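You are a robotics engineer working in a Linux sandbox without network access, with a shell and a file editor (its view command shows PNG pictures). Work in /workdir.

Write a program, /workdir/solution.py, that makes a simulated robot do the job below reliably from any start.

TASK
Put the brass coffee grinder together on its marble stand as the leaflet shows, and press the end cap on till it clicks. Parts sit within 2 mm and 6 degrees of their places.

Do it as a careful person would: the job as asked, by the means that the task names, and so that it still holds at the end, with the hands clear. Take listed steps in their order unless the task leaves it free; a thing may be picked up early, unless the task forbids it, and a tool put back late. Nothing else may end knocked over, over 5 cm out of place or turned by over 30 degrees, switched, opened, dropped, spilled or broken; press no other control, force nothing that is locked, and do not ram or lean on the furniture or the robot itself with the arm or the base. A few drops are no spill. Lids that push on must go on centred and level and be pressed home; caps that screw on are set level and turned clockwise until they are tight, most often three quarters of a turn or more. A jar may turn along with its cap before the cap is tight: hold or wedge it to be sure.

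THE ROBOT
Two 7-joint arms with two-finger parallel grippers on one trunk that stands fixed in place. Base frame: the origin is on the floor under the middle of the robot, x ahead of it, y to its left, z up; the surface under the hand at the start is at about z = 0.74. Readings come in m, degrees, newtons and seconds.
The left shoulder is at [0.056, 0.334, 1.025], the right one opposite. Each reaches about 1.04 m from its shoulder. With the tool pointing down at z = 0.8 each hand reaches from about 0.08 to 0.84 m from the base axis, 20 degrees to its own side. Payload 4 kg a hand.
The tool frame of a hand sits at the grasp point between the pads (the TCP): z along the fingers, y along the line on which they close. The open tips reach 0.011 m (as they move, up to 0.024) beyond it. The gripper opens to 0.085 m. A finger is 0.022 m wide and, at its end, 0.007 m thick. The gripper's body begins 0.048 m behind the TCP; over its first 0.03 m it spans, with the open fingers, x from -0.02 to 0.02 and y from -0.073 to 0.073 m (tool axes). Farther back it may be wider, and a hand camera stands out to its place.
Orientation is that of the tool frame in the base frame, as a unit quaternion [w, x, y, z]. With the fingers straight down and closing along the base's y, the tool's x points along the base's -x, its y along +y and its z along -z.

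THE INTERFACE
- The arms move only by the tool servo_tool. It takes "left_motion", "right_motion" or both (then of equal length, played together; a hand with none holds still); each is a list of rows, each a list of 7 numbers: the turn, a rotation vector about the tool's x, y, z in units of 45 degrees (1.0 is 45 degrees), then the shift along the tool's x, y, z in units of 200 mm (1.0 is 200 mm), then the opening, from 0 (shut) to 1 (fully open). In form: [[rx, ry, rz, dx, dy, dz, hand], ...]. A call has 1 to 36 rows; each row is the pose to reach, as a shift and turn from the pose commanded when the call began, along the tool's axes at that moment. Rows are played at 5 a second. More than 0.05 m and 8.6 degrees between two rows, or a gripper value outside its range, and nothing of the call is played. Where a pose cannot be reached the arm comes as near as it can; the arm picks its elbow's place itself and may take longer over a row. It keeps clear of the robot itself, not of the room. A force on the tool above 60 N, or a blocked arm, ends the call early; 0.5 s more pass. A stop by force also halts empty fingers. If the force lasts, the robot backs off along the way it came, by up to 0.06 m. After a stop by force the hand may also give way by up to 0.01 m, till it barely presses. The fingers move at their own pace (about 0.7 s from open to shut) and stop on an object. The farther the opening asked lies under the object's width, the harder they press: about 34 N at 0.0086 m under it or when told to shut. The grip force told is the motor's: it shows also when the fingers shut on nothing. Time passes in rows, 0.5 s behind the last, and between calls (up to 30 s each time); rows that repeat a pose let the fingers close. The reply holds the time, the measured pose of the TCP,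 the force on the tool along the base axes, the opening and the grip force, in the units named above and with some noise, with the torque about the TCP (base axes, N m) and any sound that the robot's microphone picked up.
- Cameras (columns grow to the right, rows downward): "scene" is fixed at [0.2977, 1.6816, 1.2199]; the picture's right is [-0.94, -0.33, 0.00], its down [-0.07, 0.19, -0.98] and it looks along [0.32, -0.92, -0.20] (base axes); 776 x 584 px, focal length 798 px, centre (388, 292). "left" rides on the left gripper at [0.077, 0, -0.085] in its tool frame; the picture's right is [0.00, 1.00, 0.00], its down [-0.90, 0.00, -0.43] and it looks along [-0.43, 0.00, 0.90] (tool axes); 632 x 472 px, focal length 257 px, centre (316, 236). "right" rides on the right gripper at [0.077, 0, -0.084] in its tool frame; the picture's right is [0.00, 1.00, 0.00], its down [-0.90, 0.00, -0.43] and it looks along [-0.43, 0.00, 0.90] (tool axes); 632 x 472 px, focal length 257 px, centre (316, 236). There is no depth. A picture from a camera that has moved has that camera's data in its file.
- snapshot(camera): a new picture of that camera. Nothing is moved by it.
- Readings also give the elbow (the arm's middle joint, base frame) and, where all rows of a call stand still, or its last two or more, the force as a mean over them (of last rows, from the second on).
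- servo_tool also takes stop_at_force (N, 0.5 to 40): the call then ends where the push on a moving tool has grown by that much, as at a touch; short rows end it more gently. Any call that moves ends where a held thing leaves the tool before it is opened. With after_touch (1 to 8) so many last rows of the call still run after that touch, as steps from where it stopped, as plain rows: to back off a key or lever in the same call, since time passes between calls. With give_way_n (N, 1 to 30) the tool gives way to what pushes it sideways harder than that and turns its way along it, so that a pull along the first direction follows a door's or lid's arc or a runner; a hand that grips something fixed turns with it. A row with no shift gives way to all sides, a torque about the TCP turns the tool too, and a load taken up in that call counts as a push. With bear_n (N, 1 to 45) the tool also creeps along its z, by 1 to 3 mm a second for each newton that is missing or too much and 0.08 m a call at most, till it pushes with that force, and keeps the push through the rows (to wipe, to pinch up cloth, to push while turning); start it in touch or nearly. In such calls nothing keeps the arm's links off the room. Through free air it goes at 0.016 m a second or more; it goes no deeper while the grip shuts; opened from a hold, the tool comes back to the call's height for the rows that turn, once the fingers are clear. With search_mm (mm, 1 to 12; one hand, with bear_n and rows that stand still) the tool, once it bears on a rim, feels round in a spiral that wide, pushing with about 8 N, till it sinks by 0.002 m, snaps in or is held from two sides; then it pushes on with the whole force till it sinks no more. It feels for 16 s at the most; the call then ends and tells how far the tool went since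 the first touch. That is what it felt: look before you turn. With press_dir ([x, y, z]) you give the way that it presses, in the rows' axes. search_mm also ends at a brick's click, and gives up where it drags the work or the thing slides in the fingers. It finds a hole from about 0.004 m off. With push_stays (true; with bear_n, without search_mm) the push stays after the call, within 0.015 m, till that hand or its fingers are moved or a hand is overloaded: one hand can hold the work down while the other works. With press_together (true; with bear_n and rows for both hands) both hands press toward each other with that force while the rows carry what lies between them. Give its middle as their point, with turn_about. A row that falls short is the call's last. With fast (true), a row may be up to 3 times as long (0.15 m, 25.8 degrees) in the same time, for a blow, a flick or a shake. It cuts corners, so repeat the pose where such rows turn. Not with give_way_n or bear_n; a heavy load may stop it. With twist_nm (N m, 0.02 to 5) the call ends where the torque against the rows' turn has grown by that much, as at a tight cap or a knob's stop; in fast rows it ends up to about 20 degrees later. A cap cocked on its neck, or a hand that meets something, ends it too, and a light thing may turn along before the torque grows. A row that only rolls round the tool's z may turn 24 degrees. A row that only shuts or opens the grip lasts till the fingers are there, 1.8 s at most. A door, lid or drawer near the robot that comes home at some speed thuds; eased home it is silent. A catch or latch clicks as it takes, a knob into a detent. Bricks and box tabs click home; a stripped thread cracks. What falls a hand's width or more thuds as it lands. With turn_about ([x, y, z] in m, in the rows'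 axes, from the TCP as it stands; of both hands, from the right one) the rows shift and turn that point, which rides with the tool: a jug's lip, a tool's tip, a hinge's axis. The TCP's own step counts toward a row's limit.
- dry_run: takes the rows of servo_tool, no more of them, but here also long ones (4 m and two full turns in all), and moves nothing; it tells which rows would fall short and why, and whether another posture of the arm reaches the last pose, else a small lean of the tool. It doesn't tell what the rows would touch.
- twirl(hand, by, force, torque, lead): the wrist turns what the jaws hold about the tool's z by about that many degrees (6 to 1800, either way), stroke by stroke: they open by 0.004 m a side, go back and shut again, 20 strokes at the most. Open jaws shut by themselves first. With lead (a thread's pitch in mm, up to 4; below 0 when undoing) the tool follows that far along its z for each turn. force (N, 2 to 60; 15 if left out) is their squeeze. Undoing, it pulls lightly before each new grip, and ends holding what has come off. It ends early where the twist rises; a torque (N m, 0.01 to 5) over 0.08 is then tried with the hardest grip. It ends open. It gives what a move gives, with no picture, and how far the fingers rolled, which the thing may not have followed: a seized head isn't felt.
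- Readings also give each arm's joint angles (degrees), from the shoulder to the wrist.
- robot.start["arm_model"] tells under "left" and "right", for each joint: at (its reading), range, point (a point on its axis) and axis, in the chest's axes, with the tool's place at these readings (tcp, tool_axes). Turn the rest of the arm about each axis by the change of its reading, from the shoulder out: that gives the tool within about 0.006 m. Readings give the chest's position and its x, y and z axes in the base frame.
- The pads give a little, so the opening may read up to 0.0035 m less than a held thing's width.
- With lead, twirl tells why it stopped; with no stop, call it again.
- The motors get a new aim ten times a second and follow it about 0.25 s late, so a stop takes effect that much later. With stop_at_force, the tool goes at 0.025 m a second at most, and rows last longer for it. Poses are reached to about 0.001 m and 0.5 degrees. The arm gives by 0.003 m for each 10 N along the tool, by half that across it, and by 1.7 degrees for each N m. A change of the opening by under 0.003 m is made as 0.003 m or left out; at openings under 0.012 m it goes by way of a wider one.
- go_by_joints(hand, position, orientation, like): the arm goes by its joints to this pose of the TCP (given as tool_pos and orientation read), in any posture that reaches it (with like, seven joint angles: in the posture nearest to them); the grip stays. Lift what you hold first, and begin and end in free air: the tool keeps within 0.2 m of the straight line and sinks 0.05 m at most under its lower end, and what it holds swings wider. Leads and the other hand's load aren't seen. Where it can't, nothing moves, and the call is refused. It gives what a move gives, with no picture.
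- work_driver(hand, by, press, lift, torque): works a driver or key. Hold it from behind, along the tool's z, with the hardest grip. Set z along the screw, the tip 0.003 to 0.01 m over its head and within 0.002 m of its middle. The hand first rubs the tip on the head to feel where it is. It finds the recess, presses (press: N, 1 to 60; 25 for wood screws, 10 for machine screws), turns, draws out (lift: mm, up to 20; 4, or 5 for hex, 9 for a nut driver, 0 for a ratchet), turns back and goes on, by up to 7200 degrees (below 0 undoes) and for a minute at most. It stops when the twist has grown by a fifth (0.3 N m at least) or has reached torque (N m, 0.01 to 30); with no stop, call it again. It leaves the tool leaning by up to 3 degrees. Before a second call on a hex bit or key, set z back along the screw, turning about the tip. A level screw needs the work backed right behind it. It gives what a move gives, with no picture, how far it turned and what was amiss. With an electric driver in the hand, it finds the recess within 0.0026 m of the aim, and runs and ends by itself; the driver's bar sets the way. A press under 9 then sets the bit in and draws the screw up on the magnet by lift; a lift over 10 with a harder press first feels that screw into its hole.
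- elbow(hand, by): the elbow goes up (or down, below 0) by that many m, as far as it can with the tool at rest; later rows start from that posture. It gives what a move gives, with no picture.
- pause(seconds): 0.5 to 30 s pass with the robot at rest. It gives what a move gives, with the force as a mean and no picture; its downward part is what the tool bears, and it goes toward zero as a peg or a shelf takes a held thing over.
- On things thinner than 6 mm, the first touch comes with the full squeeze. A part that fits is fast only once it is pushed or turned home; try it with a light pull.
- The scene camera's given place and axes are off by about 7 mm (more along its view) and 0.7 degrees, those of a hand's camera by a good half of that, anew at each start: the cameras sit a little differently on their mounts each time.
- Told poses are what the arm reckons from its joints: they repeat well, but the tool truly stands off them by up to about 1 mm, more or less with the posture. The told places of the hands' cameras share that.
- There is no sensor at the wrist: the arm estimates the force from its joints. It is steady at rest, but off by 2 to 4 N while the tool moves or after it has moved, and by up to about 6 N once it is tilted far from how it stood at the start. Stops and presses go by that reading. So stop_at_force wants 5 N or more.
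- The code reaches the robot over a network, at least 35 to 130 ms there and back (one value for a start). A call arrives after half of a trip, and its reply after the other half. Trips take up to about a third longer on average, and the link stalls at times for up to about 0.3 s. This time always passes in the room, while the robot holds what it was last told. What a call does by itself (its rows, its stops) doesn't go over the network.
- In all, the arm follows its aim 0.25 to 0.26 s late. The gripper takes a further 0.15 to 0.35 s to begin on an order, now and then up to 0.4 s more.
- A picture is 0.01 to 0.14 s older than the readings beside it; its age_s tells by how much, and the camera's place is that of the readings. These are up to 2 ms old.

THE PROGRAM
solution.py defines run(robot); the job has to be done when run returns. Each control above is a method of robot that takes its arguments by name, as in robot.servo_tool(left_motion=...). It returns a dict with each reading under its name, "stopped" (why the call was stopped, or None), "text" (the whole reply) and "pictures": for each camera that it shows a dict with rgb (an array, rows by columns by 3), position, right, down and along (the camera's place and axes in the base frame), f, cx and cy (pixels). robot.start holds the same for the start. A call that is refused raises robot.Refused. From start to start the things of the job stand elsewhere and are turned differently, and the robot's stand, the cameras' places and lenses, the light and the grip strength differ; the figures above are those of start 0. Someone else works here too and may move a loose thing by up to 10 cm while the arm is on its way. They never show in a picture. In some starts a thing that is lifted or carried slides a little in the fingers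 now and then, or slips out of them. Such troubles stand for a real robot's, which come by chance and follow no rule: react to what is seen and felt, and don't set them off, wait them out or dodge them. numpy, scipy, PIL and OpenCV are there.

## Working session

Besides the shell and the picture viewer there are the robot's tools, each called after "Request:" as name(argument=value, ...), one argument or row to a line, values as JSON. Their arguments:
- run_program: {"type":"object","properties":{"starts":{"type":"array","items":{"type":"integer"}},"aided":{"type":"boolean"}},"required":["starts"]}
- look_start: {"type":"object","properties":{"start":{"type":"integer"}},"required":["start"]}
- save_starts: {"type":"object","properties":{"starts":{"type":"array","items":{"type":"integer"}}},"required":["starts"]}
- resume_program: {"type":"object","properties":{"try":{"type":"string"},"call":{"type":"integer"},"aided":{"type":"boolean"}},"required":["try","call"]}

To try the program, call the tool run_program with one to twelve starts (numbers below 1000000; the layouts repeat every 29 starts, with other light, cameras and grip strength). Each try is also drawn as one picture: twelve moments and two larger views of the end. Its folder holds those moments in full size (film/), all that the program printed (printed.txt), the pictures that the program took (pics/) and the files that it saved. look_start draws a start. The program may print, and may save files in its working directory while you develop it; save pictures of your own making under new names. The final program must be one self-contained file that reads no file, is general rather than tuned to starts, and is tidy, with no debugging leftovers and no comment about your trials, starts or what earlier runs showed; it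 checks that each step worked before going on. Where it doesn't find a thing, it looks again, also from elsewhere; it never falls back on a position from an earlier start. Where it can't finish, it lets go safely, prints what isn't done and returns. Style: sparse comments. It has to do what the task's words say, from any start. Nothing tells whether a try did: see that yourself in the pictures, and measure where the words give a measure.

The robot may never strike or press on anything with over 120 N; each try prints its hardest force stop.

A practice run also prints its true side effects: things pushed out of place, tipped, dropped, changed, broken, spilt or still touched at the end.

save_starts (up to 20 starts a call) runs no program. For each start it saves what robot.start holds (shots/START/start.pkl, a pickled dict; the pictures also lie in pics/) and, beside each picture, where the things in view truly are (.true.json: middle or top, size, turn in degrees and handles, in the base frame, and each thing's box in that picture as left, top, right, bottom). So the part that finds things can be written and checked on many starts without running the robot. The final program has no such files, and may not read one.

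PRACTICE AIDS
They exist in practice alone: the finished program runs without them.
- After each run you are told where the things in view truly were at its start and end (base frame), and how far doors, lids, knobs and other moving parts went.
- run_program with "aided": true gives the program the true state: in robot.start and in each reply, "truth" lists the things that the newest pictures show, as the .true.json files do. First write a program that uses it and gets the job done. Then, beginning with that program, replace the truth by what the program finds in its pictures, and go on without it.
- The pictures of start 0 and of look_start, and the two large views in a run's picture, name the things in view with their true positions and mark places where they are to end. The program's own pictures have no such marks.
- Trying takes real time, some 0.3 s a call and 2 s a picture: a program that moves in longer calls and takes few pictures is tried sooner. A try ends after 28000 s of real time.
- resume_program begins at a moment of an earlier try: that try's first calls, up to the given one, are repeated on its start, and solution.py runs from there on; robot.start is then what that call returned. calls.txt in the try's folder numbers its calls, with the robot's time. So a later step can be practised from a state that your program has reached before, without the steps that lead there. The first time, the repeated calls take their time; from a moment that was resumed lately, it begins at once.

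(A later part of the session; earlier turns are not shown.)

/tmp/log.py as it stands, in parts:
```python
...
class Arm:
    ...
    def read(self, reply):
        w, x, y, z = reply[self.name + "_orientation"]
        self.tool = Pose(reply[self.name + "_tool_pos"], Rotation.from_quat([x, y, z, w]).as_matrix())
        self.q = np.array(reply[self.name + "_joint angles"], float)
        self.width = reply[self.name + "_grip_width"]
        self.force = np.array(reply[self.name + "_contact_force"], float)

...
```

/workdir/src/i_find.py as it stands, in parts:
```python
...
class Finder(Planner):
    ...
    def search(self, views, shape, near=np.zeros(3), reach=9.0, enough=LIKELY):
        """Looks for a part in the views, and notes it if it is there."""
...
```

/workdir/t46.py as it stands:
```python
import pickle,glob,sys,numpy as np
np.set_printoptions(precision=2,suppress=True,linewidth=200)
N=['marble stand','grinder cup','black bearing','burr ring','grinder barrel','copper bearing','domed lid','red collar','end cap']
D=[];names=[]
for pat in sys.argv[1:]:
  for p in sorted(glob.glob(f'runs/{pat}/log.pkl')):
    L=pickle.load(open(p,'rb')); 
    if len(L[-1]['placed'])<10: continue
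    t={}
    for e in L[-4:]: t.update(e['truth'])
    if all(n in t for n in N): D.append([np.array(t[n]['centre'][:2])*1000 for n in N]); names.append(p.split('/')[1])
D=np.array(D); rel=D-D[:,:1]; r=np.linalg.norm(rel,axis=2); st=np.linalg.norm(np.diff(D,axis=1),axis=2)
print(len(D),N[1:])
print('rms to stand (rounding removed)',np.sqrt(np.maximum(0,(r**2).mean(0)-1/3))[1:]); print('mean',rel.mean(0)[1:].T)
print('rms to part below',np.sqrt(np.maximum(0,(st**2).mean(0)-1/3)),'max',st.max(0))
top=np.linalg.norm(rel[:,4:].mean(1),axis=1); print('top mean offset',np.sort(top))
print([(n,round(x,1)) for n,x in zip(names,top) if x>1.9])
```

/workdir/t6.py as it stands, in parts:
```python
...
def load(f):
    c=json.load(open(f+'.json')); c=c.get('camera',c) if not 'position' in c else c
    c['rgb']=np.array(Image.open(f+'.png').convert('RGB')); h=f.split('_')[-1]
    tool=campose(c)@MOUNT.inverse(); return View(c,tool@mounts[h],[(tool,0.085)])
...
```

```bash
cd /workdir && cat src/a_geom.py src/d_parts.py src/f_arm.py
```

```text
"""Assembles the brass coffee grinder on its marble stand.

Each hand camera is calibrated on its own fingers. Parts are found by colour and measured by
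fitting their outlines; one hand sets a part while both cameras compare it with its seat.
"""
import contextlib
import copy
import functools
import itertools

import cv2
import numpy as np
from scipy.spatial import ConvexHull, cKDTree
from scipy.spatial.transform import Rotation

MM = 0.001
EX, EY, EZ = np.eye(3)
CORNERS = np.array(list(itertools.product((-1, 1), repeat=3)))
HEADINGS = np.arange(-180, 180, 15)
TOOL_DOWN = np.diag([-1.0, 1.0, -1.0])


class Trouble(Exception):
    """A step did not work."""


class StandMoved(Trouble):
    """The stand is not where it was last seen."""


def unit(v):
    return v / (np.linalg.norm(v, axis=-1, keepdims=True) + 1e-12)


def turn(rotvec):
    return Rotation.from_rotvec(rotvec).as_matrix()


def rotvec(R):
    return Rotation.from_matrix(R).as_rotvec()


def spin(axis, degrees):
    return turn(np.multiply.outer(np.radians(degrees), axis))


def angle(a, b):
    return float(np.degrees(np.arccos(np.clip(unit(a) @ unit(b), -1, 1))))


def swing(a, b):
    """The shortest turn that takes direction a to direction b."""
    axis = np.cross(a, b)
    return spin(unit(axis) if np.linalg.norm(axis) > 1e-9 else EX, angle(a, b))


def bearing(v):
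    return float(np.degrees(np.arctan2(v[1], v[0])))


def wrap(degrees, period=360):
    return (degrees + period / 2) % period - period / 2


def ramp(x, low, high):
    return np.clip((x - low) / (high - low), 0, 1)


def flat(v):
    return v * [1, 1, 0]


def toward(heading):
    return spin(EZ, heading) @ EX


def leaning(heading, lean):
    """Tool axes with the fingers leaning out toward the heading, the camera behind them."""
    return spin(EZ, heading) @ spin(EY, -lean) @ TOOL_DOWN


class Pose:
    def __init__(self, p=(0, 0, 0), R=np.eye(3)):
        self.p, self.R = np.array(p, float), np.array(R, float)

    def __matmul__(self, other):
        return Pose(self.to_world(other.p), self.R @ other.R)

    def __add__(self, shift):
        return Pose(self.p + shift, self.R)

    def __sub__(self, shift):
        return Pose(self.p - shift, self.R)

    def back(self, way):
        return self - way * self.axis

    def inverse(self):
        return Pose(-self.p @ self.R, self.R.T)

    def to_world(self, points):
        return points @ self.R.T + self.p

    def to_local(self, points):
        return (points - self.p) @ self.R

    def blend(self, other, t):
        return Pose(self.p + t * (other.p - self.p), self.R @ turn(t * rotvec(self.R.T @ other.R)))

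    @property
    def axis(self):
        return self.R[:, 2]

    @property
    def tilt(self):
        return angle(self.axis, EZ)


# The grinder and the hand

WALL = 22.65


def bearing_solids(bore):
    rim = Lathe([(16, 0), (18.2, 0), (19.2, 1), (19.2, 6), (WALL, 6), (WALL, 12), (19.2, 12), (19.2, 15.2),
                 (18.4, 16), (16, 16)])
    return rim, Lathe([(bore, 0), (7.5, 0), (7.5, 16), (bore + 1.4, 16), (bore, 14.6)])


STAND = Shape("marble stand", Lathe(
    [(0, 0), (62, 0), (62, 27), (59.5, 30), (25.3, 30), (23.4, 28), (23.4, 12), (0, 12)]), paint=dict(white=1))
CUP = Shape("cup", Lathe(
    [(0, 0), (21, 0), (WALL, 2.5), (WALL, 50), (20, 50), (20, 3), (0, 3)], painted=[(WALL, 23.5), (WALL, 44.5)]),
    paint=dict(gold=0.8, blue=1.2), mark=(dict(blue=0.4), 35, 15))
BLACK = Shape("black bearing", *bearing_solids(3.6), paint=dict(dark=1.4))
SPINDLE = Shape("spindle", Lathe([(0, 0), (1.8, 0), (3, 1.2), (3, 14), (13, 14), (6, 34), (4, 35), (0, 35)]), Lathe(
    [(0, 35), (4, 35), (4, 126), (2.5, 126), (2.5, 147.2), (1.8, 148), (0, 148)]),
    Block((-2.8, -2.8, 126), (2.8, 2.8, 138.5)), paint=dict(grey=1.5, dark=0.4))
RING = Shape("burr ring", Lathe(
    [(20, 0), (WALL, 0), (WALL, 18), (18.8, 18), (18.8, 24), (14.5, 24), (10.5, 18), (14.5, 3.5), (20, 3.5)]),
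    paint=dict(grey=0.9, dark=0.8))
BARREL = Shape("barrel", Lathe([(20, 0), (WALL, 0), (WALL, 62), (20, 62)]),
               paint=dict(gold=0.9, blue=-2), mark=(dict(light=0.4), 27, 35))
COPPER = Shape("copper bearing", *bearing_solids(4.6), paint=dict(copper=1.2))
LID = Shape("lid", Lathe(
    [(20, 0), (WALL, 0), (WALL, 4.5), (20.4, 10.6), (14.9, 15.5), (8, 19.2), (8, 21), (4.5, 21), (4.5, 15),
     (20, 6)]), paint=dict(gold=1, blue=-2))
COLLAR = Shape("red collar", Lathe([(5.7, 0), (9.2, 0), (9.2, 8), (5.7, 8), (4.5, 6.8), (4.5, 1.2)]),
               paint=dict(red=1.2))
CRANK = Shape("crank", Lathe([(3.1, 0), (8.9, 0), (8.9, 12), (3.1, 12)]), Block((7, -5, 0.5), (72, 5, 3)),
              Lathe([(0, 3), (5, 3), (8, 9.6), (8, 24.2), (4.5, 29), (0, 29)], at=(65, 0, 0)),
              paint=dict(gold=0.9), tip=dict(dark=0.8))
CAP = Shape("end cap", Lathe([(2.6, 0), (7.6, 0), (7.6, 13), (3.8, 18), (0, 18), (0, 10), (2.6, 10)]),
            paint=dict(dark=1.5))
BOARD = Shape("board", Block((-165, -415, 0), (165, 415, 12)))
HOLDER = Shape("holder", Lathe([(3.5, 0), (16, 0), (16, 15), (3.5, 15)]))
HOLDER_ON_BOARD = Pose([-0.015, -0.16, BOARD.height])
TABLE = 0.74
FULL_OPEN = 0.085


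class Grip:
    """A place to hold a part by, in mm: its width over a band of heights, on an axis at x.

    period: after how many degrees the part looks the same; 0 for a round one.
    """

    def __init__(self, part, width, band, x=0, period=0):
        self.part, self.period = part, period
        self.width, self.band, self.at = width * MM, np.array(band) * MM, x * MM * EX
        self.wide = min(FULL_OPEN, self.width + 0.026)


class Step(Grip):
    """How a part is held on its way and where it goes. Seats and entries count from the stand's foot.

    lowest: how far down the part the pads may reach; guides: what it slides on or into, each with the
    height at which its foot enters; drop: how far over its seat it is let go; lean: the best for the hand.
    """

    def __init__(self, part, width, band, lowest, seat, guides, drop=0.5, period=0, lean=30):
        super().__init__(part, width, band, period=period)
        self.lowest, self.seat, self.drop, self.lean = lowest * MM, seat * MM, drop * MM, lean
        self.guides = [(guide, entry * MM) for guide, entry in guides]


TIP, SQUARE = (SPINDLE, 206), 194 * MM
STEPS = [
    Step(CUP, 46, (24, 50), 20, 12, [(STAND, 30)]),
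    Step(BLACK, 46, (6, 12), 4.5, 56, [(CUP, 62)], drop=2),
    Step(SPINDLE, 8, (70, 110), 60, 58, [(BLACK, 72)], period=90, lean=45),
    Step(RING, 46, (0, 18), 1.5, 68, [(BLACK, 72)]),
    Step(BARREL, 46, (20, 58), 10, 86, [(RING, 92)], lean=45),
    Step(COPPER, 46, (6, 12), 4.5, 142, [TIP, (BARREL, 148)], drop=2),
    Step(LID, 46, (0, 4.5), -0.1, 154, [TIP, (COPPER, 158)], lean=0),
    Step(COLLAR, 18.6, (0, 8), 1, 175, [TIP]),
    Step(CRANK, 18, (0, 12), 1, 184, [TIP], period=360),
    Step(CAP, 15.6, (0, 13), 5.5, 197, [TIP], drop=0, lean=0)]
CRANK_STEP = STEPS[-2]
SPARE_GRIPS = {SPINDLE: Grip(SPINDLE, 8, (38, 58)), CRANK: Grip(CRANK, 16, (10, 24), x=65, period=360)}

# Straight edges of one open finger and the palm, in the tool frame
FINGER_EDGES = np.array([
    [[-11, 42.5, 7.5], [-11, 42.5, -25.5]], [[6.6, 42.5, 11], [-4.6, 42.5, 11]],
    [[9.47, 42.83, 9.25], [9.72, 49.45, 9.03]], [[11, 48.75, 5.8], [11, 48.88, -25.2]],
    [[11, 43.7, 6.3], [11, 43.7, -25.3]], [[11, 44.7, -26.45], [11, 48.9, -26.5]],
    [[16.66, 28.71, -49.53], [17.2, 19.45, -60.34]], [[17.05, 37.7, -57.06], [16.96, 30.33, -65.72]],
    [[10.11, 8.02, -48.29], [10.19, 14.97, -48.32]], [[10.3, 0.6, -50.29], [10.13, 5.81, -48.84]],
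    [[11.84, 73.19, -42.65], [11.91, 71.8, -53.08]]]) * MM
MOUNT = Pose([0.0768, 0, -0.0845], spin(EY, -25.46) @ spin(EZ, 90))


def fingertip(width):
    """How far the pads reach beyond the TCP at this opening."""
    return np.sqrt(0.0572 ** 2 - (width / 2 - 0.005) ** 2) - 0.0322


def hand_boxes(width):
    """The hand as boxes in the tool frame (centres, half sizes); the first two are the pads."""
    y, z = width / 2 / MM, fingertip(width) / MM
    finger = [(-11, 11, y, y + 7, z - 37.5, z), (-8, 8, y + 7, y + 13, z - 38, z - 4),
              (-19.5, 19.5, y + 1, y + 16, z - 52, z - 37), (-14, 14, y + 10, y + 32, z - 60, z - 38),
              (-19.5, 19.5, 0.5 * y + 3, 0.7 * y + 42, -92, z - 52)]
    boxes = [b for x0, x1, y0, y1, z0, z1 in finger for b in ((x0, x1, y0, y1, z0, z1), (x0, x1, -y1, -y0, z0, z1))]
    boxes += [(-11, 11, -30, 30, -70, -48), (-19.5, 19.5, -40, 40, -100, -66), (-38, 38, -38, 38, -200, -100),
              (-45, 45, -45, 45, -330, -200), (-53, -30, -18, 18, -119, -83), (30, 76, -46, 46, -166, -140),
              (30, 70, -5, 5, -124, -100), (66, 97, -12, 12, -113, -82)]
    boxes = np.array(boxes).reshape(-1, 3, 2) * MM
    return boxes.mean(2), (boxes[..., 1] - boxes[..., 0]) / 2


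# The arms

class Chain:
    """An arm's kinematics, for many postures at once."""

    def __init__(self, start, name):
        model, chest = start["arm_model"][name], Pose(start["chest position"], np.transpose(start["chest axes"]))
        self.zero, self.limits = np.array(model["at"]), np.array(model["range"])
        self.points, self.axes = chest.to_world(np.array(model["point"])), unit(np.array(model["axis"])) @ chest.R.T
        self.tool = chest @ Pose(model["tcp"], np.transpose(model["tool_axes"]))
        self.shoulder = self.points[1]

    def forward(self, q):
        """Tool places and axes, and each joint's point and axis."""
        R, shift, points, axes = np.tile(np.eye(3), (len(q), 1, 1)), 0, [], []
        for point, axis, change in zip(self.points, self.axes, (q - self.zero).T):
            points.append(R @ point + shift)
            axes.append(R @ axis)
            R = R @ spin(axis, change)
            shift = points[-1] - R @ point
        return R @ self.tool.p + shift, R @ self.tool.R, np.stack(points, 1), np.stack(axes, 1)

    def refine(self, p, R, q, rounds=25):
        """Postures near q that reach the poses with the third joint kept, and whether they do."""
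        q, free = np.array(q, float), [0, 1, 3, 4, 5, 6]
        misses, active = np.ones(len(q)), np.arange(len(q))
        for _ in range(rounds):
            at, axes_at, points, axes = self.forward(q[active])
            error = np.c_[p[active] - at, 0.3 * rotvec(R[active] @ axes_at.transpose(0, 2, 1))]
            misses[active] = np.linalg.norm(error, axis=1)
            go_on = misses[active] > 0.3 * MM
            J = np.concatenate([np.cross(axes, at[:, None] - points), 0.3 * axes], 2)[go_on][:, free]
            active = active[go_on]
            if not len(active):
                break
            step = np.linalg.solve(J @ J.transpose(0, 2, 1) + 2e-4 * np.eye(6), J @ error[go_on, :, None])[..., 0]
            q[np.ix_(active, free)] += np.degrees(step / np.maximum(1, np.abs(step).max(1, keepdims=True) / 0.6))
        return q, misses < MM

    def strain(self, q):
        """A cost that grows near joint limits and singular postures."""
        room = np.minimum(q - self.limits[:, 0], self.limits[:, 1] - q)
        room[:, 5] = np.minimum(room[:, 5], np.abs(q[:, 5]) - 3)
        room[:, 3] -= 6
        return np.where(room.min(1) > 5, (np.maximum(0, 30 - room) ** 2).sum(1) / 400, np.inf)

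    def solve(self, poses, side, now):
        """For each pose the easiest posture to get to from now, and its cost."""
        swivels = np.array([-25, -55, 5])
        p = np.repeat([pose.p for pose in poses], len(swivels), 0)
        R = np.repeat([pose.R for pose in poses], len(swivels), 0)
        out = p - 0.31 * R[:, :, 2] - self.shoulder
        radial = side * np.degrees(np.arctan2(out[:, 1], out[:, 0]))
        heading = side * np.degrees(np.arctan2(-R[:, 0, 1], R[:, 1, 1]))
        q = np.tile([0.0, 35, 0, 80, 0, 60, 0], (len(p), 1))
        q[:, 2] = np.tile(swivels, len(poses))
        q[:, 0], q[:, 6] = -radial - 0.5 * q[:, 2], wrap(180 + radial - heading)
        q, reached = self.refine(p, R, q)
        flipped = wrap(q[:, 5]) < 0
        q[flipped, 4:] = q[flipped, 4:] * [1, -1, 1] + [180, 0, 180]
        if flipped.any():
            q[flipped], reached[flipped] = self.refine(p[flipped], R[flipped], q[flipped], 8)
        q = wrap(q)
        cost = self.strain(q) + np.abs(q[:, 2] - swivels[0]) / 80 + np.abs(q - now).max(1) / 150
        cost += np.maximum(0, np.abs(q[:, 4]) - 70) / 60 + (q[:, 6] > 60)
        cost = np.where(reached & (q[:, 1] > -30), cost, np.inf).reshape(len(poses), -1)
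        best = cost.argmin(1) + len(swivels) * np.arange(len(poses))
        return q[best], cost.min(1)

    def follow(self, q, poses):
        """The postures that carry on from q through the poses, or None."""
        path = [q]
        for pose in poses:
            q, reached = self.refine(pose.p[None], pose.R[None], path[-1][None])
            if not reached[0] or np.isinf(self.strain(q)[0]) or np.abs(q[0] - path[-1]).max() > 70:
                return None
            path.append(q[0])
        return path[1:]


class Arm:
    def __init__(self, start, name):
        self.name, self.side = name, 1 if name == "left" else -1
        self.chain, self.mount = Chain(start, name), MOUNT
        self.opening, self.middle = FULL_OPEN, 0.0
        self.held, self.in_hand = None, None
        self.read(start)

    def read(self, reply):
        w, x, y, z = reply[self.name + "_orientation"]
        self.tool = Pose(reply[self.name + "_tool_pos"], Rotation.from_quat([x, y, z, w]).as_matrix())
        self.q = np.array(reply[self.name + "_joint angles"], float)
        self.width = reply[self.name + "_grip_width"]
        self.force = np.array(reply[self.name + "_contact_force"], float)

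    def solve(self, poses):
        """Postures and costs; reaching over to the other arm's side of the work costs more."""
        postures, costs = self.chain.solve(poses, self.side, self.q)
        back = np.array([pose.to_world(np.array([0.04, 0, -0.2]))[1] for pose in poses])
        return postures, costs + np.maximum(0, 0.03 - self.side * (back - self.middle)) / 0.06

    def rows(self, path, step, hold):
        """Servo rows along straight lines through the poses."""
        rows, last, back = [], self.tool, self.tool.inverse()
        for pose in path:
            turned = np.degrees(np.linalg.norm(rotvec(last.R.T @ pose.R)))
            count = int(max(np.linalg.norm(pose.p - last.p) / step, turned / 7.5)) + 1
            for k in range(1, count + 1):
                local = back @ last.blend(pose, k / count)
                rows.append([*np.degrees(rotvec(local.R)) / 45, *local.p / 0.2, self.opening / FULL_OPEN])
            last = pose
        return np.array(rows + rows[-1:] * hold).tolist()

    def links(self, q):
        """Points along the middle of the forearm and wrist."""
        joints = self.chain.forward(np.atleast_2d(q))[2]
        t = np.linspace(0, 1, 5)[:, None, None]
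        return np.vstack([joints[:, 3] + t * (joints[:, 5] - joints[:, 3]),
                          joints[:, 5] + t * (joints[:, 6] - joints[:, 5])]).transpose(1, 0, 2)
```

```bash
cd /workdir && cat src/g_rig.py; cat ed.py; ls runs | tail -30
```

```text
class Rig:
    """Both arms, and what is known of the things they move among."""

    def __init__(self, robot):
        self.robot = robot
        self.arms = [Arm(robot.start, name) for name in ("left", "right")]
        self.things, self.last_seen, self.placed, self.dropped, self.tried = {}, {}, [], set(), []
        self.clutter, self.parking, self.clicked = np.zeros((0, 3)), False, False

    def note(self, *a):
        pass

    def remember(self, shape, pose):
        """Notes where a thing is; what is assembled goes along with the stand."""
        for part in self.placed if shape is STAND else []:
            self.things[part] = self.things[part] + (pose.p - self.last_seen[STAND])
        self.things[shape], self.last_seen[shape] = pose, pose.p

    def forget(self, shape):
        self.things.pop(shape, None)

    def lose(self, shape, near):
        self.forget(shape)
        self.dropped.add(shape)
        self.last_seen[shape] = near

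    def other(self, arm):
        return self.arms[arm is self.arms[0]]

    def call(self, control, **arguments):
        try:
            reply = getattr(self.robot, control)(**arguments)
        except self.robot.Refused as refusal:
            raise Trouble(f"{control} was refused: {refusal}")
        for arm in self.arms:
            arm.read(reply)
        self.clicked |= any(sound in str(reply.get("heard")) for sound in ("click", "snap"))
        return reply

    def check_hold(self, arm):
        if arm.held and arm.width < arm.held.width - 0.005:
            part, arm.held = arm.held.part, None
            self.lose(part, (arm.tool @ arm.in_hand).p)
            raise Trouble(f"the {part.name} slipped out of the fingers")

    def finish(self, arm, reply):
        """Ends a move through free air, which nothing should have stopped."""
        if reply["stopped"]:
            self.call("pause", seconds=1.0)
        self.check_hold(arm)
        if reply["stopped"]:
            raise Trouble(f"the {arm.name} arm was stopped: {reply['stopped']}")

    def servo(self, arm, rows, **options):
        motion, other = {arm.name + "_motion": rows}, self.other(arm)
        if np.any(np.array(rows)[:, :6]) and not self.apart(arm, arm.q, other.q, 0.3) and not self.parking:
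            if "other arm" in self.robot.dry_run(**motion)["text"]:
                self.park(other)
        reply = self.call("servo_tool", **motion, **options)
        if any("out of reach" in key for key in reply):
            self.check_hold(arm)
            raise Trouble(f"the {arm.name} arm fell short")
        return reply

    def move(self, arm, *path, step=0.03):
        path = list(path)
        while len(arm.rows(path, step, 1)) > 36:
            self.move(arm, path.pop(0) if len(path) > 1 else arm.tool.blend(path[0], 0.5), step=step)
        self.finish(arm, self.servo(arm, arm.rows(path, step, 1)))

    def feel(self, arm, goal, force=6, step=0.003):
        """Goes straight to the goal or to a touch; returns the way that was left."""
        step = max(step, np.linalg.norm(goal.p - arm.tool.p) / 33)
        reply = self.servo(arm, arm.rows([goal], step, 1), stop_at_force=force)
        if reply["stopped"]:
            self.call("pause", seconds=0.6)
        self.check_hold(arm)
        return np.linalg.norm(goal.p - arm.tool.p)

    def grip(self, arm, opening):
        arm.opening = min(opening, FULL_OPEN)
        self.servo(arm, [[0.0] * 6 + [arm.opening / FULL_OPEN]] * 3)

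    def look(self, arm):
        picture = self.robot.snapshot(camera=arm.name)["pictures"][arm.name]
        return View(picture, arm.tool @ arm.mount, [(a.tool, a.width) for a in self.arms])

    def ground(self, points):
        """The height of the table or the board under the points."""
        if BOARD not in self.things:
            return np.full(np.shape(points)[:-1], TABLE + BOARD.height)
        inside = np.abs(self.things[BOARD].to_local(points)[..., :2]) < BOARD.boxes[1][0, :2]
        return TABLE + BOARD.height * inside.all(-1)

    def table_room(self, points):
        """How far the points are from the table's front edge, its left edge and the round corner between them."""
        local = self.things[BOARD].to_local(points)[..., :2]
        return 0.28 - np.linalg.norm(np.maximum((local - [-0.135, 0.165]) * [-1, 1], 0), axis=-1)

    def floor(self, points):
        """The height of the ground, or of the stand's top."""
        if STAND not in self.things:
            return self.ground(points)
        stand = self.things[STAND]
        out = np.linalg.norm(points[..., :2] - stand.p[:2], axis=-1)
        return np.where((out > 0.025) & (out < STAND.radius), stand.p[2] + STAND.height, self.ground(points))

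    def over_stand(self, point):
        return STAND in self.things and np.linalg.norm(flat(point - self.things[STAND].p)) < 0.025

    def obstacles(self, *but):
        hulls = [pose.to_world(shape.hull) for shape, pose in self.things.items() if shape not in but]
        return np.vstack(hulls + [self.clutter])

    def occluders(self, *but):
        return [(shape, pose) for shape, pose in self.things.items() if shape not in but + (BOARD,)]

    def gap(self, tool, width, points, load=None, far=0.03):
        """How near a hand, or its load, comes to the points or to the surface below."""
        centres, halves = hand_boxes(width)
        halves[4:] += 3 * MM
        bodies = [(tool, centres, halves)] + ([(tool @ load[1], *load[0].boxes)] if load else [])
        least = far
        for pose, centres, halves in bodies:
            corners = pose.to_world(centres[:, None] + halves[:, None] * CORNERS)
            least = min(least, box_gap(pose.to_local(points), centres, halves, far),
                        (corners[..., 2] - self.floor(corners)).min() + 3 * MM)
        return least

    def hand_points(self, tool, width):
        return tool.to_world(np.vstack([box_edges(*box, 0.01) for box in zip(*hand_boxes(width))]))

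    def apart(self, arm, q, other_q, margin=0.18):
        """Whether the forearms and wrists keep clear of each other."""
        mine, theirs = arm.links(q).reshape(-1, 1, 3), self.other(arm).links(other_q).reshape(-1, 3)
        return np.linalg.norm(mine - theirs, axis=2).min() > margin

    def make_room(self, arm, *tools):
        """Takes the other hand away if it is near any of these poses."""
        other = self.other(arm)
        points = self.hand_points(other.tool, other.width)
        width = arm.width if arm.held else arm.opening
        if not self.parking and any(box_gap(tool.to_local(points), *hand_boxes(width)) < 0.015 for tool in tools):
            self.park(other)

    def route(self, arm, goal, posture, mind_other=True):
        """A clear way to the goal: straight out, across by the joints through some postures, straight in."""
        other, points = self.other(arm), self.obstacles()
        if mind_other:
            points = np.vstack([points, self.hand_points(other.tool, other.width)])
        load = (arm.held.part, arm.in_hand) if arm.held else None
        width = arm.width if arm.held else max(arm.width, arm.opening)

        def gap(tool):
            return self.gap(tool, width, points, load)

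        def exits(tool, q):
            """Poses that a straight line reaches: its length, the pose, its posture and its gap."""
            inward, margin = unit(flat(arm.chain.shoulder - tool.p)), min(0.012, gap(tool) - 3 * MM)
            out = [(0, tool, q, gap(tool))]
            for k, way in enumerate((EZ, EZ + 0.6 * inward, EZ + 1.5 * inward - tool.axis, -tool.axis)):
                last = q
                for length in np.arange(1, 9) * 0.035:
                    end = tool + length * unit(way)
                    postures = arm.chain.follow(last, [end])
                    if not postures or min(gap(end), gap(end - 0.017 * unit(way))) < margin:
                        break
                    last = postures[0]
                    out.append((length + 0.02 * k, end, last, gap(end)))
            return sorted(out, key=lambda option: option[0])

        def clear(a, b):
            sweep = np.linspace(a[2], b[2], int(np.abs(b[2] - a[2]) @ [4, 3, 3, 3, 2, 2, 1] / 8) + 3)
            p, R, _, _ = arm.chain.forward(sweep)
            margins = np.min([end[3] - 4 * MM + 0.2 * np.linalg.norm(p - end[1].p, axis=1) for end in (a, b)], 0)
            return ((not mind_other or self.apart(arm, sweep, other.q, 0.14)) and p[:, 0].min() > 0.25
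                    and all(gap(Pose(p[k], R[k])) > min(0.025, margins[k]) for k in np.argsort(p[:, 2])))

        starts, ends = exits(arm.tool, arm.q), exits(goal, posture)
        pairs = sorted(itertools.product(starts, ends), key=lambda pair: pair[0][0] + pair[1][0])
        for a, b in pairs[:40] + pairs[40:400:6]:
            if clear(a, b):
                return a[1], [b[2]]
        for elbow in (75, 95):
            q = np.r_[(arm.q[0] + posture[0]) / 2, 15, -25, elbow, (arm.q[4:] + posture[4:]) / 2]
            via = 0, Pose(*[value[0] for value in arm.chain.forward(q[None])[:2]]), q, 0.03
            a, b = (next((end for end in side if clear(end, via)), None) for side in (starts, ends))
            if a and b:
                return a[1], [q, b[2]]
        return None

    def travel(self, arm, goal, posture=None):
        """Takes a hand through free air to the goal, clearing the other one away if need be."""
        if posture is None:
            (posture,), (cost,) = arm.solve([goal])
            if np.isinf(cost):
                raise Trouble(f"the {arm.name} arm cannot reach there")
        self.make_room(arm, goal)
        free = self.parking or self.apart(arm, posture, self.other(arm).q, 0.17)
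        route = self.route(arm, goal, posture) if free else None
        if route is None and not self.parking:
            self.park(self.other(arm))
            route = self.route(arm, goal, posture)
        if route is None:
            raise Trouble(f"the {arm.name} arm has no clear way")
        start, postures = route
        if np.linalg.norm(start.p - arm.tool.p) > 2 * MM or (not arm.held and abs(arm.width - arm.opening) > 0.004):
            self.move(arm, start, step=0.04)
        for q in postures:
            self.swing_to(arm, q)
        if np.linalg.norm(goal.p - arm.tool.p) > 2 * MM or angle(goal.axis, arm.tool.axis) > 1:
            self.move(arm, goal, step=0.04)

    def swing_to(self, arm, posture):
        """Goes by the joints, in stages where the tool would stray far from a straight line."""
        sweep = np.linspace(arm.q, posture, 2 * int(np.abs(posture - arm.q).max() / 30) + 3)
        p, R, _, _ = arm.chain.forward(sweep)
        if np.abs(posture - arm.q).max() < 5:
            return self.move(arm, Pose(p[-1], R[-1]))
        astray = np.linalg.norm(p - np.linspace(p[0], p[-1], len(p)), axis=1).max()
        if astray > 0.15 or p[:, 2].min() < min(p[0, 2], p[-1, 2]) - 0.035:
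            self.swing_to(arm, sweep[len(sweep) // 2])
            return self.swing_to(arm, posture)
        x, y, z, w = Rotation.from_matrix(R[-1]).as_quat().tolist()
        try:
            reply = self.call("go_by_joints", hand=arm.name, position=p[-1].tolist(), orientation=[w, x, y, z],
                              like=posture.tolist())
        except Trouble:
            self.move(arm, *[Pose(*pose) for pose in zip(p[1:], R[1:])])
        else:
            self.finish(arm, reply)

    def park(self, arm):
        self.parking = True
        try:
            self.travel(arm, Pose([0.42, 0.42 * arm.side, 1.06], leaning(-80 * arm.side, 0)))
        finally:
            self.parking = False

    def vantages(self, arm, target, distances, slants):
        """Tool poses whose camera sees the target, at (elevation, lean) slants, with postures and costs."""
        tools, costs = [], []
        for k, distance in enumerate(distances):
            for (n, (elevation, lean)), heading in itertools.product(enumerate(slants), HEADINGS):
                R = leaning(heading, lean)
                eye = target - distance * (spin(EZ, heading) @ spin(EY, elevation) @ EX)
                tools.append(Pose(eye - R @ arm.mount.p, R))
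                costs.append(0.4 * k + 0.2 * n)
        postures, strain = arm.solve(tools)
        return tools, postures, strain + costs

    def view_from(self, arm, target, distances, slants, across=None, busy=()):
        """Brings a camera to see the target, if asked across a direction and clear of the other hand's work."""
        tools, postures, costs = self.vantages(arm, target, distances, slants)
        if across is not None:
            costs = costs + [3 * (unit(flat(target - t.to_world(arm.mount.p))) @ across) ** 2 for t in tools]
        points = np.vstack([self.obstacles()] + [self.hand_points(tool, width) for tool, width, _ in busy])
        for k in np.argsort(costs)[:np.isfinite(costs).sum()]:
            if (self.gap(tools[k], FULL_OPEN, points) > 0.02
                    and (not busy or self.apart(arm, postures[k], [q for *_, q in busy]))
                    and self.route(arm, tools[k], postures[k], mind_other=False)):
                arm.opening = FULL_OPEN
                self.travel(arm, tools[k], postures[k])
                return True
        return False
def sub(f,a,b,n=1):
    f=f if '/' in f or f.endswith('.py') else __import__('glob').glob(f'/workdir/src/{f}_*.py')[0]
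    s=open(f).read(); assert a in s,(f,a); open(f,'w').write(s.replace(a,b) if n==0 else s.replace(a,b,n))
def between(f,a,b,new):
    f=f if '/' in f or f.endswith('.py') else __import__('glob').glob(f'/workdir/src/{f}_*.py')[0]
    s=open(f).read(); i=s.index(a); j=s.index(b,i) if b else len(s); open(f,'w').write(s[:i]+new+s[j:])
028_start10
028_start17
028_start2009
028_start27
028_start28
028_start80
034_start2024
034_start2040
034_start2058
034_start3003
034_start3021
034_start3023
034_start3027
034_start3034
034_start3096
034_start3097
034_start3098
034_start80
035_start2058
035_start3007
035_start3023
035_start3027
035_start3045
035_start3052
035_start3061
035_start3065
035_start3073
035_start3096
035_start3098
035_start80
```

```bash
cd /workdir && export OMP_NUM_THREADS=1 && sed -n 1,75p runs/035_start3007/notes.txt | cut -c1-200; python t46.py '020_*' '021_*' '028_*' '034_*' '035_*'; ls runs | cut -d_ -f1 | uniq -c | tr '\n' ' '
```

```text
[6 17s] park left
[15 28s] park right
[16 32s] search marble stand [(0.93, [571, -59, 767])]
[16 32s] search cup [(0.63, [885, -583, 763]), (0.44, [537, -378, 777]), (1.22, [532, 252, 777])]
[16 32s] search barrel [(0.69, [881, -583, 763]), (0.48, [537, -378, 783]), (0.84, [524, -245, 783])]
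[16 32s] search black bearing [(0.81, [753, -222, 760]), (0.35, [638, 151, 760]), (0.22, [526, 194, 760])]
[16 32s] search copper bearing [(0.84, [744, 104, 760]), (0.21, [845, -578, 763])]
[16 32s] search burr ring [(0.45, [779, -662, 752]), (0.44, [748, -659, 752]), (0.69, [638, 164, 764]), (0.17, [416, -49, 752]), (0.29, [852, 219, 765]), (0.35, [854, -51, 764]), (0.13, [855, 303, 765
[16 32s] search lid [(0.87, [537, -379, 762]), (0.51, [873, -577, 763]), (0.4, [522, 227, 762])]
[16 32s] search crank [(0.41, [900, -572, 750]), (0.77, [496, 164, 754]), (0.25, [532, 281, 761]), (0.22, [509, -348, 750]), (0.21, [704, -232, 767])]
[16 32s] search spindle [(1.19, [670, -235, 826])]
[16 32s] search red collar [(1.01, [553, 186, 756])]
[16 32s] search end cap [(0.82, [712, -416, 761]), (0.29, [264, 138, 749]), (0.36, [740, -674, 749])]
[16 32s] ===== cup
[16 32s] POSE cup tilt 0 true 0 [ 0.5  0.5 -0. ]
[16 32s] plan cup left True 30 [-29.  43. -25.  96. -17.  51. -69.]
[19 66s] confirm cup 1.38 [-0.6 -0.3 -0. ] 0
[24 72s] hold 0.56 [-0.6  0.2  0.7] [-0.   0.4  0. ]
[29 80s] hold 0.56 [-0.1  0.1  0. ] [ 0.   0.2 -0. ]
[34 83s]   mouth [0.7 0.  0.3] 0.55 [-0.1  0.1 -0. ]
[35 83s]   mouth [ 0.3  0.  -0.7] 0.48 [-0.  0. -0.]
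[35 83s]   held 0.55 [-0.   0.4  0.1]
[35 83s] align marble stand [ 0.  -0.4  7.4] 0.1
[37 85s]   moved [-0.2 -0.  -0.1]
[38 85s]   mouth [0.3 0.  0.3] 0.56 [-0.1 -0.1 -0. ]
[39 85s]   mouth [ 0.3 -0.3 -0.7] 0.49 [-0.1  0.1 -0. ]
[39 85s]   held 0.54 [-0.   0.2  0. ]
[39 85s] align marble stand [0.2 0.9 3.9] 0.7
[41 86s]   moved [ 0.2 -0.2  0.1]
[42 86s]   mouth [0.3 0.  0.3] 0.55 [-0.1 -0.1 -0. ]
[43 86s]   mouth [ 0.3 -0.3 -0.7] 0.48 [ 0.   0.1 -0. ]
[43 86s]   held 0.56 [-0.  0.  0.]
[43 86s] align marble stand [ 0.2 -0.1  4.2] 0.1
[45 89s] entered 0 -4.1 [0.2 0.3 0.1]
[47 91s] lowered 0.7 [-1.2 -0.3  1.2]
[52 94s]   inspect 2 0.56 [ 0.1 -0.6 -0.9] 0.4 -0.3
[52 94s] TRUE grinder cup [ 0. -1.] z 0 tilt 0 yaw 127.0
[52 94s] ===== black bearing
[52 94s] POSE black bearing tilt 0 true 0 [-2.3 -1.6 -0. ]
[52 94s] plan black bearing right True 30 [-13.  71. -25.  34.  -7.  79. -85.]
[57 102s] confirm black bearing 0.82 [ 1.4  0.1 -0. ] 0
[62 109s] hold 0.44 [-0.6 -0.   2.3] [-0.1  2.   0. ]
[62 109s] side [0.504, 0.4]
[69 119s] hold 0.43 [-1.1 -0.   2. ] [ 0.2 -1.  -0.1]
[74 122s]   mouth [-0.3  0.3 -0.7] 0.52 [ 0.2 -0.5 -0. ]
[75 122s]   mouth [ 0.3 -0.7 -0.7] 0.58 [ 0.2  0.1 -0. ]
[75 122s]   held 0.44 [ 1.7 -1.7  0.8]
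[75 122s] align cup [ 1.1 -1.7  8.8] 0.2
[79 124s]   moved [ 0.  -1.   0.2]
[80 124s]   mouth [-0.7  0.3 -1. ] 0.5 [ 0.4 -0.5 -0. ]
[81 124s]   mouth [ 0.3 -0.7 -0.7] 0.58 [ 0.2  0.1 -0. ]
[81 124s]   held 0.45 [ 0.4 -0.4  0.3]
[81 124s] align cup [ 0.7 -1.4  4.8] 0.4
[85 127s]   moved [ 0.8 -0.8 -0.5]
[86 127s]   mouth [-0.3  0.3 -0.7] 0.5 [ 0.3 -0.5 -0. ]
[87 127s]   mouth [ 0.3 -0.3 -0.3] 0.58 [ 0.3  0.2 -0. ]
[87 127s]   held 0.46 [0. 0. 0.]
[87 127s] align cup [ 0.3 -0.8  3.2] 0.3
[91 130s]   moved [-0.4  0.1  0.4]
[93 132s] entered 0 -4.5 [0.1 0.4 0.2]
[95 133s] lowered 1.3 [0.7 0.8 0.4]
[100 136s]   inspect 2 0.48 [ 0.3 -0.5 -0.6] 1.3 45.2
[100 136s] TRUE black bearing [ 0. -1.] z 0 tilt 0 yaw 149.0
[100 136s] ===== spindle
[100 136s] POSE spindle tilt 0 true 0 [-0.  -0.2 -1. ]
[100 136s] plan spindle right True 60 [-31.  69. -25.  55. -34.  82. -62.]
[105 142s] confirm spindle 0.62 [-0.4  2.  -0. ] 0
[110 149s] hold 0.54 [ 0.2 -0.   0.4] [ 0.  -0.6 -0.1]
[115 154s] hold 0.54 [-0.1  0.   0.1] [-0.1  0.   0. ]
[120 157s]   mouth [ 1.   0.3 -0.3] 0.49 [ 0.   0.1 -0. ]
[121 157s]   mouth [ 0.   0.  -0.3] 0.52 [ 0.3 -0.3 -0. ]
[121 157s]   held 0.65 [ 0.1 -2.2  1. ]
[121 157s] align black bearing [-1.6 -3.4  8.1] 0.9
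[123 159s]   moved [-0.  -0.   0.4]
[124 159s]   mouth [ 1.  -0.3  0. ] 0.48 [ 0.2  0.2 -0. ]
31 ['grinder cup', 'black bearing', 'burr ring', 'grinder barrel', 'copper bearing', 'domed lid', 'red collar', 'end cap']
rms to stand (rounding removed) [0.84 0.69 0.86 1.23 1.19 1.44 1.35 1.46]
mean [[ 0.52  0.32  0.35  0.68  0.74  0.77  0.87  0.9 ]
 [-0.19 -0.23 -0.19 -0.39 -0.35 -0.35 -0.13 -0.06]]
rms to part below [0.84 0.78 0.56 0.61 0.39 0.59 0.5  0.39] max [1.41 1.41 1.41 1.41 1.41 1.41 1.41 1.41]
top mean offset [0.2  0.2  0.6  0.8  0.8  0.85 1.   1.   1.02 1.08 1.08 1.08 1.08 1.17 1.2  1.22 1.22 1.22 1.34 1.4  1.41 1.41 1.41 1.41 1.56 1.8  1.81 1.89 1.97 2.28 2.6 ]
[('021_start135', np.float64(2.6)), ('034_start3097', np.float64(2.0)), ('035_start3073', np.float64(2.3))]
      1 002       1 004       1 005       1 006       1 007       1 008       1 009       1 010       1 011       1 012      12 013      12 014       6 016       8 017       8 018       2 019       8 020      12 021       6 022       6 023       6 024       6 028      12 034      12 035 
```

```bash
cd /workdir && export OMP_NUM_THREADS=1 && cat > t47.py <<'E'
import pickle,glob,sys,numpy as np
np.set_printoptions(precision=2,suppress=True,linewidth=200)
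N=['marble stand','grinder cup','black bearing','burr spindle','burr ring','grinder barrel','copper bearing','domed lid','red collar','grinder crank','end cap']
below={1:0,2:1,3:2,4:2,5:4,6:5,7:6,8:7,10:8}
R=[]
for pat in sys.argv[1:]:
  for p in sorted(glob.glob(f'runs/{pat}/log.pkl')):
    L=pickle.load(open(p,'rb'))
    if len(L[-1]['placed'])<10: continue
    t={}; hist={}; hand={}; pre={}
    for e in L:
        t.update(e['truth'])
        k=len(e['placed'])+1
        if 'compare' in e['tag'] and e['held'] and k<=10:
            a=0 if e['held'][0][0]=='left' else 1
            hand[k]=(a,e['hands'][a][1]); pre[k]={n:np.array(t[n]['centre'][:2])*1000 for n in N if n in t}
        if 'inspect' in e['tag'] and 'aim_crank' not in e['tag']:
            hist[k]={n:np.array(t[n]['centre'][:2])*1000 for n in N if n in t}
    hist['end']={n:np.array(t[n]['centre'][:2])*1000 for n in N if n in t}
    R.append((p,hist,hand,pre))
pickle.dump(R,open('conc.pkl','wb'))
for k,b in below.items():
    rows=[]
    for p,h,hand,pre in R:
        if k in h and k in hand:
            a,Rm=hand[k]; y=Rm[:2,1]/np.linalg.norm(Rm[:2,1]); f=np.array([y[1],-y[0]])
            d=h[k][N[k]]-h[k][N[b]]; de=h['end'][N[k]]-h['end'][N[b]]; d0=pre[k][N[k]]-pre[k][N[b]]
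            rows.append([*d0,d0@f,d0@y,*d,d@f,d@y,*de,a,*f])
    rows=np.array(rows); print('%-15s'%N[k],len(rows),'hover xy,fy',rows[:,:4].mean(0),rows[:,:4].std(0),'placed',rows[:,4:8].mean(0),rows[:,4:8].std(0),'end',rows[:,8:10].mean(0),'arm,f',rows[:,10:].mean(0))
print('drift of the cup to the stand by step')
for k in list(range(1,11))+['end']:
    print(k,[np.mean([h[k][N[j]]-h[k][N[0]] for p,h,_,_ in R if k in h],0) for j in (1,2,4,5,6,7) if k=='end' or j<=k])
E
python t47.py '016_*' '017_*' '018_*' '020_*' '021_*' '028_*' '034_*' '035_*'
```

```text
grinder cup     31 hover xy,fy [-0.1  -0.1   0.1  -0.09] [0.53 0.39 0.45 0.48] placed [ 0.   -0.32  0.31  0.02] [0.51 0.53 0.51 0.53] end [ 0.52 -0.19] arm,f [ 0.   -0.15 -0.95]
black bearing   31 hover xy,fy [ 0.1   0.19  0.11 -0.13] [0.47 0.59 0.48 0.6 ] placed [ 0.13  0.13  0.13 -0.08] [0.55 0.49 0.54 0.52] end [-0.19 -0.03] arm,f [ 0.84 -0.47  0.54]
burr spindle    31 hover xy,fy [-0.03 -0.16 -0.79 -0.01] [0.54 1.25 1.03 0.44] placed [ 0.06  0.13  0.13 -0.06] [0.5  0.75 0.77 0.48] end [0.45 0.19] arm,f [ 0.58 -0.16  0.16]
burr ring       31 hover xy,fy [0.03 0.03 0.   0.03] [0.47 0.31 0.34 0.45] placed [-0.03  0.13 -0.17 -0.02] [0.47 0.71 0.71 0.46] end [0.03 0.03] arm,f [ 0.06 -0.31 -0.8 ]
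grinder barrel  31 hover xy,fy [ 0.23 -0.32 -0.39 -0.11] [0.55 0.69 0.69 0.55] placed [ 0.26 -0.1  -0.17 -0.14] [0.44 0.69 0.65 0.52] end [ 0.32 -0.19] arm,f [ 0.9  -0.3   0.76]
copper bearing  31 hover xy,fy [-0.1  -0.06  0.07 -0.07] [0.53 0.56 0.54 0.56] placed [-0.03 -0.16  0.16  0.01] [0.47 0.57 0.51 0.54] end [0.06 0.03] arm,f [ 0.   -0.41 -0.88]
domed lid       31 hover xy,fy [ 0.    0.16  0.14 -0.12] [0.36 0.51 0.51 0.36] placed [ 0.06  0.06  0.08 -0.09] [0.56 0.56 0.57 0.56] end [0.03 0.  ] arm,f [ 0.9  -0.44  0.65]
red collar      31 hover xy,fy [ 0.16  0.03 -0.12  0.08] [0.57 0.82 0.73 0.7 ] placed [ 0.03  0.19 -0.14 -0.05] [0.65 0.69 0.64 0.71] end [0.1  0.23] arm,f [ 0.   -0.36 -0.9 ]
end cap         31 hover xy,fy [ 0.06  0.    0.03 -0.05] [0.84 0.88 1.09 0.54] placed [ 0.03  0.06  0.03 -0.05] [0.47 0.5  0.5  0.48] end [0.03 0.06] arm,f [ 1.   -0.26  0.83]
drift of the cup to the stand by step
1 [array([ 0.  , -0.32])]
2 [array([ 0.  , -0.32]), array([ 0.13, -0.19])]
3 [array([ 0.52, -0.26]), array([ 0.39, -0.29])]
4 [array([ 0.52, -0.26]), array([ 0.35, -0.29]), array([ 0.32, -0.16])]
5 [array([ 0.52, -0.23]), array([ 0.35, -0.26]), array([ 0.32, -0.39]), array([ 0.58, -0.48])]
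6 [array([ 0.55, -0.29]), array([ 0.35, -0.23]), array([ 0.35, -0.39]), array([ 0.58, -0.52]), array([ 0.55, -0.68])]
7 [array([ 0.52, -0.29]), array([ 0.35, -0.23]), array([ 0.35, -0.42]), array([ 0.58, -0.52]), array([ 0.55, -0.68]), array([ 0.61, -0.61])]
8 [array([ 0.52, -0.29]), array([ 0.35, -0.23]), array([ 0.35, -0.39]), array([ 0.58, -0.48]), array([ 0.55, -0.65]), array([ 0.61, -0.58])]
9 [array([ 0.52, -0.29]), array([ 0.35, -0.23]), array([ 0.35, -0.39]), array([ 0.58, -0.48]), array([ 0.58, -0.61]), array([ 0.68, -0.55])]
10 [array([ 0.52, -0.19]), array([ 0.32, -0.23]), array([ 0.35, -0.19]), array([ 0.68, -0.39]), array([ 0.74, -0.35]), array([ 0.77, -0.35])]
end [array([ 0.52, -0.19]), array([ 0.32, -0.23]), array([ 0.35, -0.19]), array([ 0.68, -0.39]), array([ 0.74, -0.35]), array([ 0.77, -0.35])]
```

```bash
cd /workdir && export OMP_NUM_THREADS=1 && cat > t48.py <<'E'
import pickle,numpy as np,re
np.set_printoptions(precision=0,suppress=True,linewidth=200)
R=pickle.load(open('conc.pkl','rb'))
N=['marble stand','grinder cup','black bearing']
for p,h,hand,pre in R:
    a,Rm=hand[3]
    txt=open(p.replace('log.pkl','notes.txt')).read(); seg=txt[txt.index('===== spindle'):txt.index('===== burr ring')]
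    ent=[l.split('] ',1)[1] for l in seg.splitlines() if re.search('entered|lowered|pushed',l)]
    print(p.split('/')[1], 'LR'[a], [tuple((h[3][n]-h[2][n]).round().astype(int).tolist()) for n in N], ent)
E
python t48.py
```

```text
021_start125 R [(0, 0), (1, 0), (1, 0)] ['entered 0 -3.7 [ 0.4 -0.1  0.4]', 'lowered 9.4 [-1.5  0.1  0.2]', 'pushed -1.1 [-0.8  1.2  1.6]']
021_start126 L [(0, 0), (1, -1), (0, 0)] ['entered 0 -3.2 [ 0.3 -0.1  0.3]', 'lowered 10.1 [ 0.7 -0.4 -1.2]', 'pushed -0.1 [ 0.1 -1.2  2. ]']
021_start127 R [(0, 0), (1, 1), (1, 1)] ['entered 0 -2.5 [-0.4  0.2  0.8]', 'lowered 6.7 [-0.8 -1.1  2.3]', 'pushed -0.3 [-1.2 -0.5  2.2]']
021_start128 R [(0, 0), (1, 0), (0, 0)] ['entered 0 -3.6 [-0.3  0.4 -0.4]', 'lowered 8.8 [-1.4 -0.3  2.7]', 'pushed -1.4 [-0.4 -0.4  3.8]']
021_start129 R [(0, 0), (1, 1), (-1, 0)] ['entered 0 -3.6 [0.  0.  0.6]', 'lowered 7.5 [3.  0.4 0.9]', 'pushed 0.0 [2.2 2.9 0. ]']
021_start130 R [(0, 0), (1, 1), (0, 0)] ['entered 0 -4.4 [ 0.   0.3 -0.2]', 'lowered 8.1 [-4.4 -0.4  2.2]', 'pushed -0.7 [-4.4 -2.8  3.7]']
021_start135 R [(0, 0), (0, 1), (1, -1)] ['entered 0 -3.5 [ 0.5 -0.5  0.4]', 'lowered 8.2 [-1.4 -0.5  3.3]', 'pushed -0.8 [-1.2  0.4  3.9]']
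021_start138 R [(0, 1), (0, 1), (0, -1)] ['entered 0 -3.3 [ 0.2 -0.2  0.6]', 'lowered 8.4 [0.7 0.7 0.9]', 'pushed -0.4 [2.4 3.  0.8]']
021_start139 L [(0, 0), (1, -1), (0, 0)] ['entered 0 -4.2 [-0.5 -0.1 -0.1]', 'lowered 6.6 [ 0.8 -0.9 -1.3]', 'pushed -0.2 [-0.6 -1.3  0.6]']
021_start140 R [(0, 0), (1, 1), (1, 0)] ['entered 0 -3.6 [ 0.2 -0.3  0.2]', 'lowered 9.8 [-4.3  1.9 -6.4]', 'pushed -0.5 [-2.3  4.  -0.9]']
021_start141 R [(0, 0), (1, 0), (-1, 0)] ['entered 0 -4.0 [-0.1  0.2 -0.2]', 'lowered 8.1 [ 1.6  0.1 -0.5]', 'pushed -1.7 [2.3 1.4 0.8]']
028_start17 R [(0, 0), (0, 0), (-1, 0)] ['entered 0 -4.9 [-0.2  0.1 -0.1]', 'lowered 7.4 [-0.2 -0.3 -1.2]', 'pushed -0.5 [ 0.6 -0.8  0.4]']
028_start2009 R [(0, 0), (1, 1), (0, 0)] ['entered 0 -3.4 [0.8 0.3 0.8]', 'lowered 7.6 [ 0.4 -1.6  0.8]', 'pushed -0.2 [ 2.3 -1.1  0.4]']
028_start27 L [(0, 0), (1, 0), (1, 1)] ['entered 0 -5.4 [ 0.5  0.2 -0.5]', 'lowered 7.0 [1.3 1.2 0. ]', 'pushed -0.9 [ 1.1  0.3 -1.7]']
028_start28 R [(0, 0), (1, 0), (0, 0)] ['entered 0 -3.6 [-0.  -0.4 -0.1]', 'lowered 8.3 [0.1 2.4 2.1]', 'pushed -0.8 [2.  2.8 4.8]']
034_start2024 L [(0, 0), (0, -1), (0, -1)] ['entered 0 -4.0 [ 0.4 -0.  -0.1]', 'lowered 7.8 [-1.2 -0.1 -0.6]', 'pushed -1.3 [-1.8 -1.5  3. ]']
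034_start2040 L [(0, 0), (0, -1), (1, 0)] ['entered 0 -3.5 [0.4 0.3 0.6]', 'lowered 8.6 [2.6 3.  2.2]', 'pushed -0.8 [2.4 2.6 4.2]']
034_start3003 L [(0, 0), (0, -1), (1, -1)] ['entered 0 -4.9 [0.2 0.1 0.7]', 'lowered 7.2 [-2.   1.8  0.4]', 'pushed -0.5 [-1.5  3.4  0.9]']
034_start3021 L [(0, 0), (1, -1), (0, 0)] ['entered 0 -3.8 [ 0.2 -0.3 -0.3]', 'lowered 8.4 [ 1.6 -0.9  0.4]', 'pushed -1.3 [ 0.8 -1.9  1. ]']
034_start3034 R [(0, 0), (0, 0), (1, 0)] ['entered 0 -3.5 [-0.5  0.2  0. ]', 'lowered 9.5 [-0.2 -1.4 -3.4]', 'pushed -0.3 [ 2.  -1.6  0.2]']
034_start3097 L [(0, 0), (0, 0), (1, 1)] ['entered 0 -2.8 [0.2 0.1 1. ]', 'lowered 5.3 [ 0.3 -0.6  7.7]', 'pushed -0.7 [ 0.8 -1.1  7.4]']
035_start3007 R [(0, 0), (0, 0), (0, 0)] ['entered 0 -4.5 [0.2 0.6 0. ]', 'lowered 7.1 [ 0.8 -0.5  0.3]', 'pushed -0.4 [ 0.7 -0.5  0.8]']
035_start3023 L [(0, 0), (0, 0), (1, 0)] ['entered 0 -4.1 [ 0.1 -0.3 -0.2]', 'lowered 8.7 [ 2.4 -2.7 -2.5]', 'pushed -0.2 [ 2.1 -3.9 -0.1]']
035_start3027 L [(0, 0), (0, -1), (0, 0)] ['entered 0 -4.3 [ 0.3  0.4 -0.5]', 'lowered 8.1 [-0.8  3.5 -2.9]', 'pushed -0.1 [-1.3  1.4 -2.3]']
035_start3045 L [(0, 0), (0, -1), (0, -1)] ['entered 0 -2.9 [0.2 0.1 0.3]', 'lowered 10.2 [ 0.1  1.2 -1. ]', 'pushed -1.5 [0.5 0.7 0.7]']
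035_start3052 L [(0, 0), (0, -1), (0, 0)] ['entered 0 -3.7 [-0.1 -0.2  0.1]', 'lowered 6.7 [0.1 0.2 1.1]', 'pushed -0.1 [0.  0.1 1. ]']
035_start3061 L [(0, 0), (0, 0), (1, 0)] ['entered 0 -3.6 [-0.3 -0.  -0.1]', 'lowered 8.2 [-0.7 -0.8 -2.7]', 'pushed -10.3 [-1.4 -1.9 -2.5]']
035_start3065 R [(0, 0), (1, 1), (0, 1)] ['entered 0 -4.6 [0.8 0.2 0.2]', 'lowered 6.1 [ 5.3 -0.4  3.5]', 'pushed -0.5 [4.3 2.1 1.8]']
035_start3073 R [(0, 0), (1, 2), (0, 0)] ['entered 0 -4.1 [ 0.5  0.5 -0.5]', 'lowered 9.2 [ 1.6 -0.7  0.2]', 'pushed -1.7 [ 0.  -2.7  2.1]']
035_start3096 R [(1, 0), (1, 1), (1, 0)] ['entered 0 -3.6 [ 0.4 -0.1 -0. ]', 'lowered 8.6 [-0.6 -0.4 -0.8]', 'pushed -1.3 [ 0.3 -0.2 -0.5]']
035_start3098 R [(0, 0), (1, 1), (0, -1)] ['entered 0 -4.0 [ 0.  -0.2  0.2]', 'lowered 7.6 [-2.3  1.   1.7]', 'pushed -0.4 [-2.2  2.7  0.9]']
```

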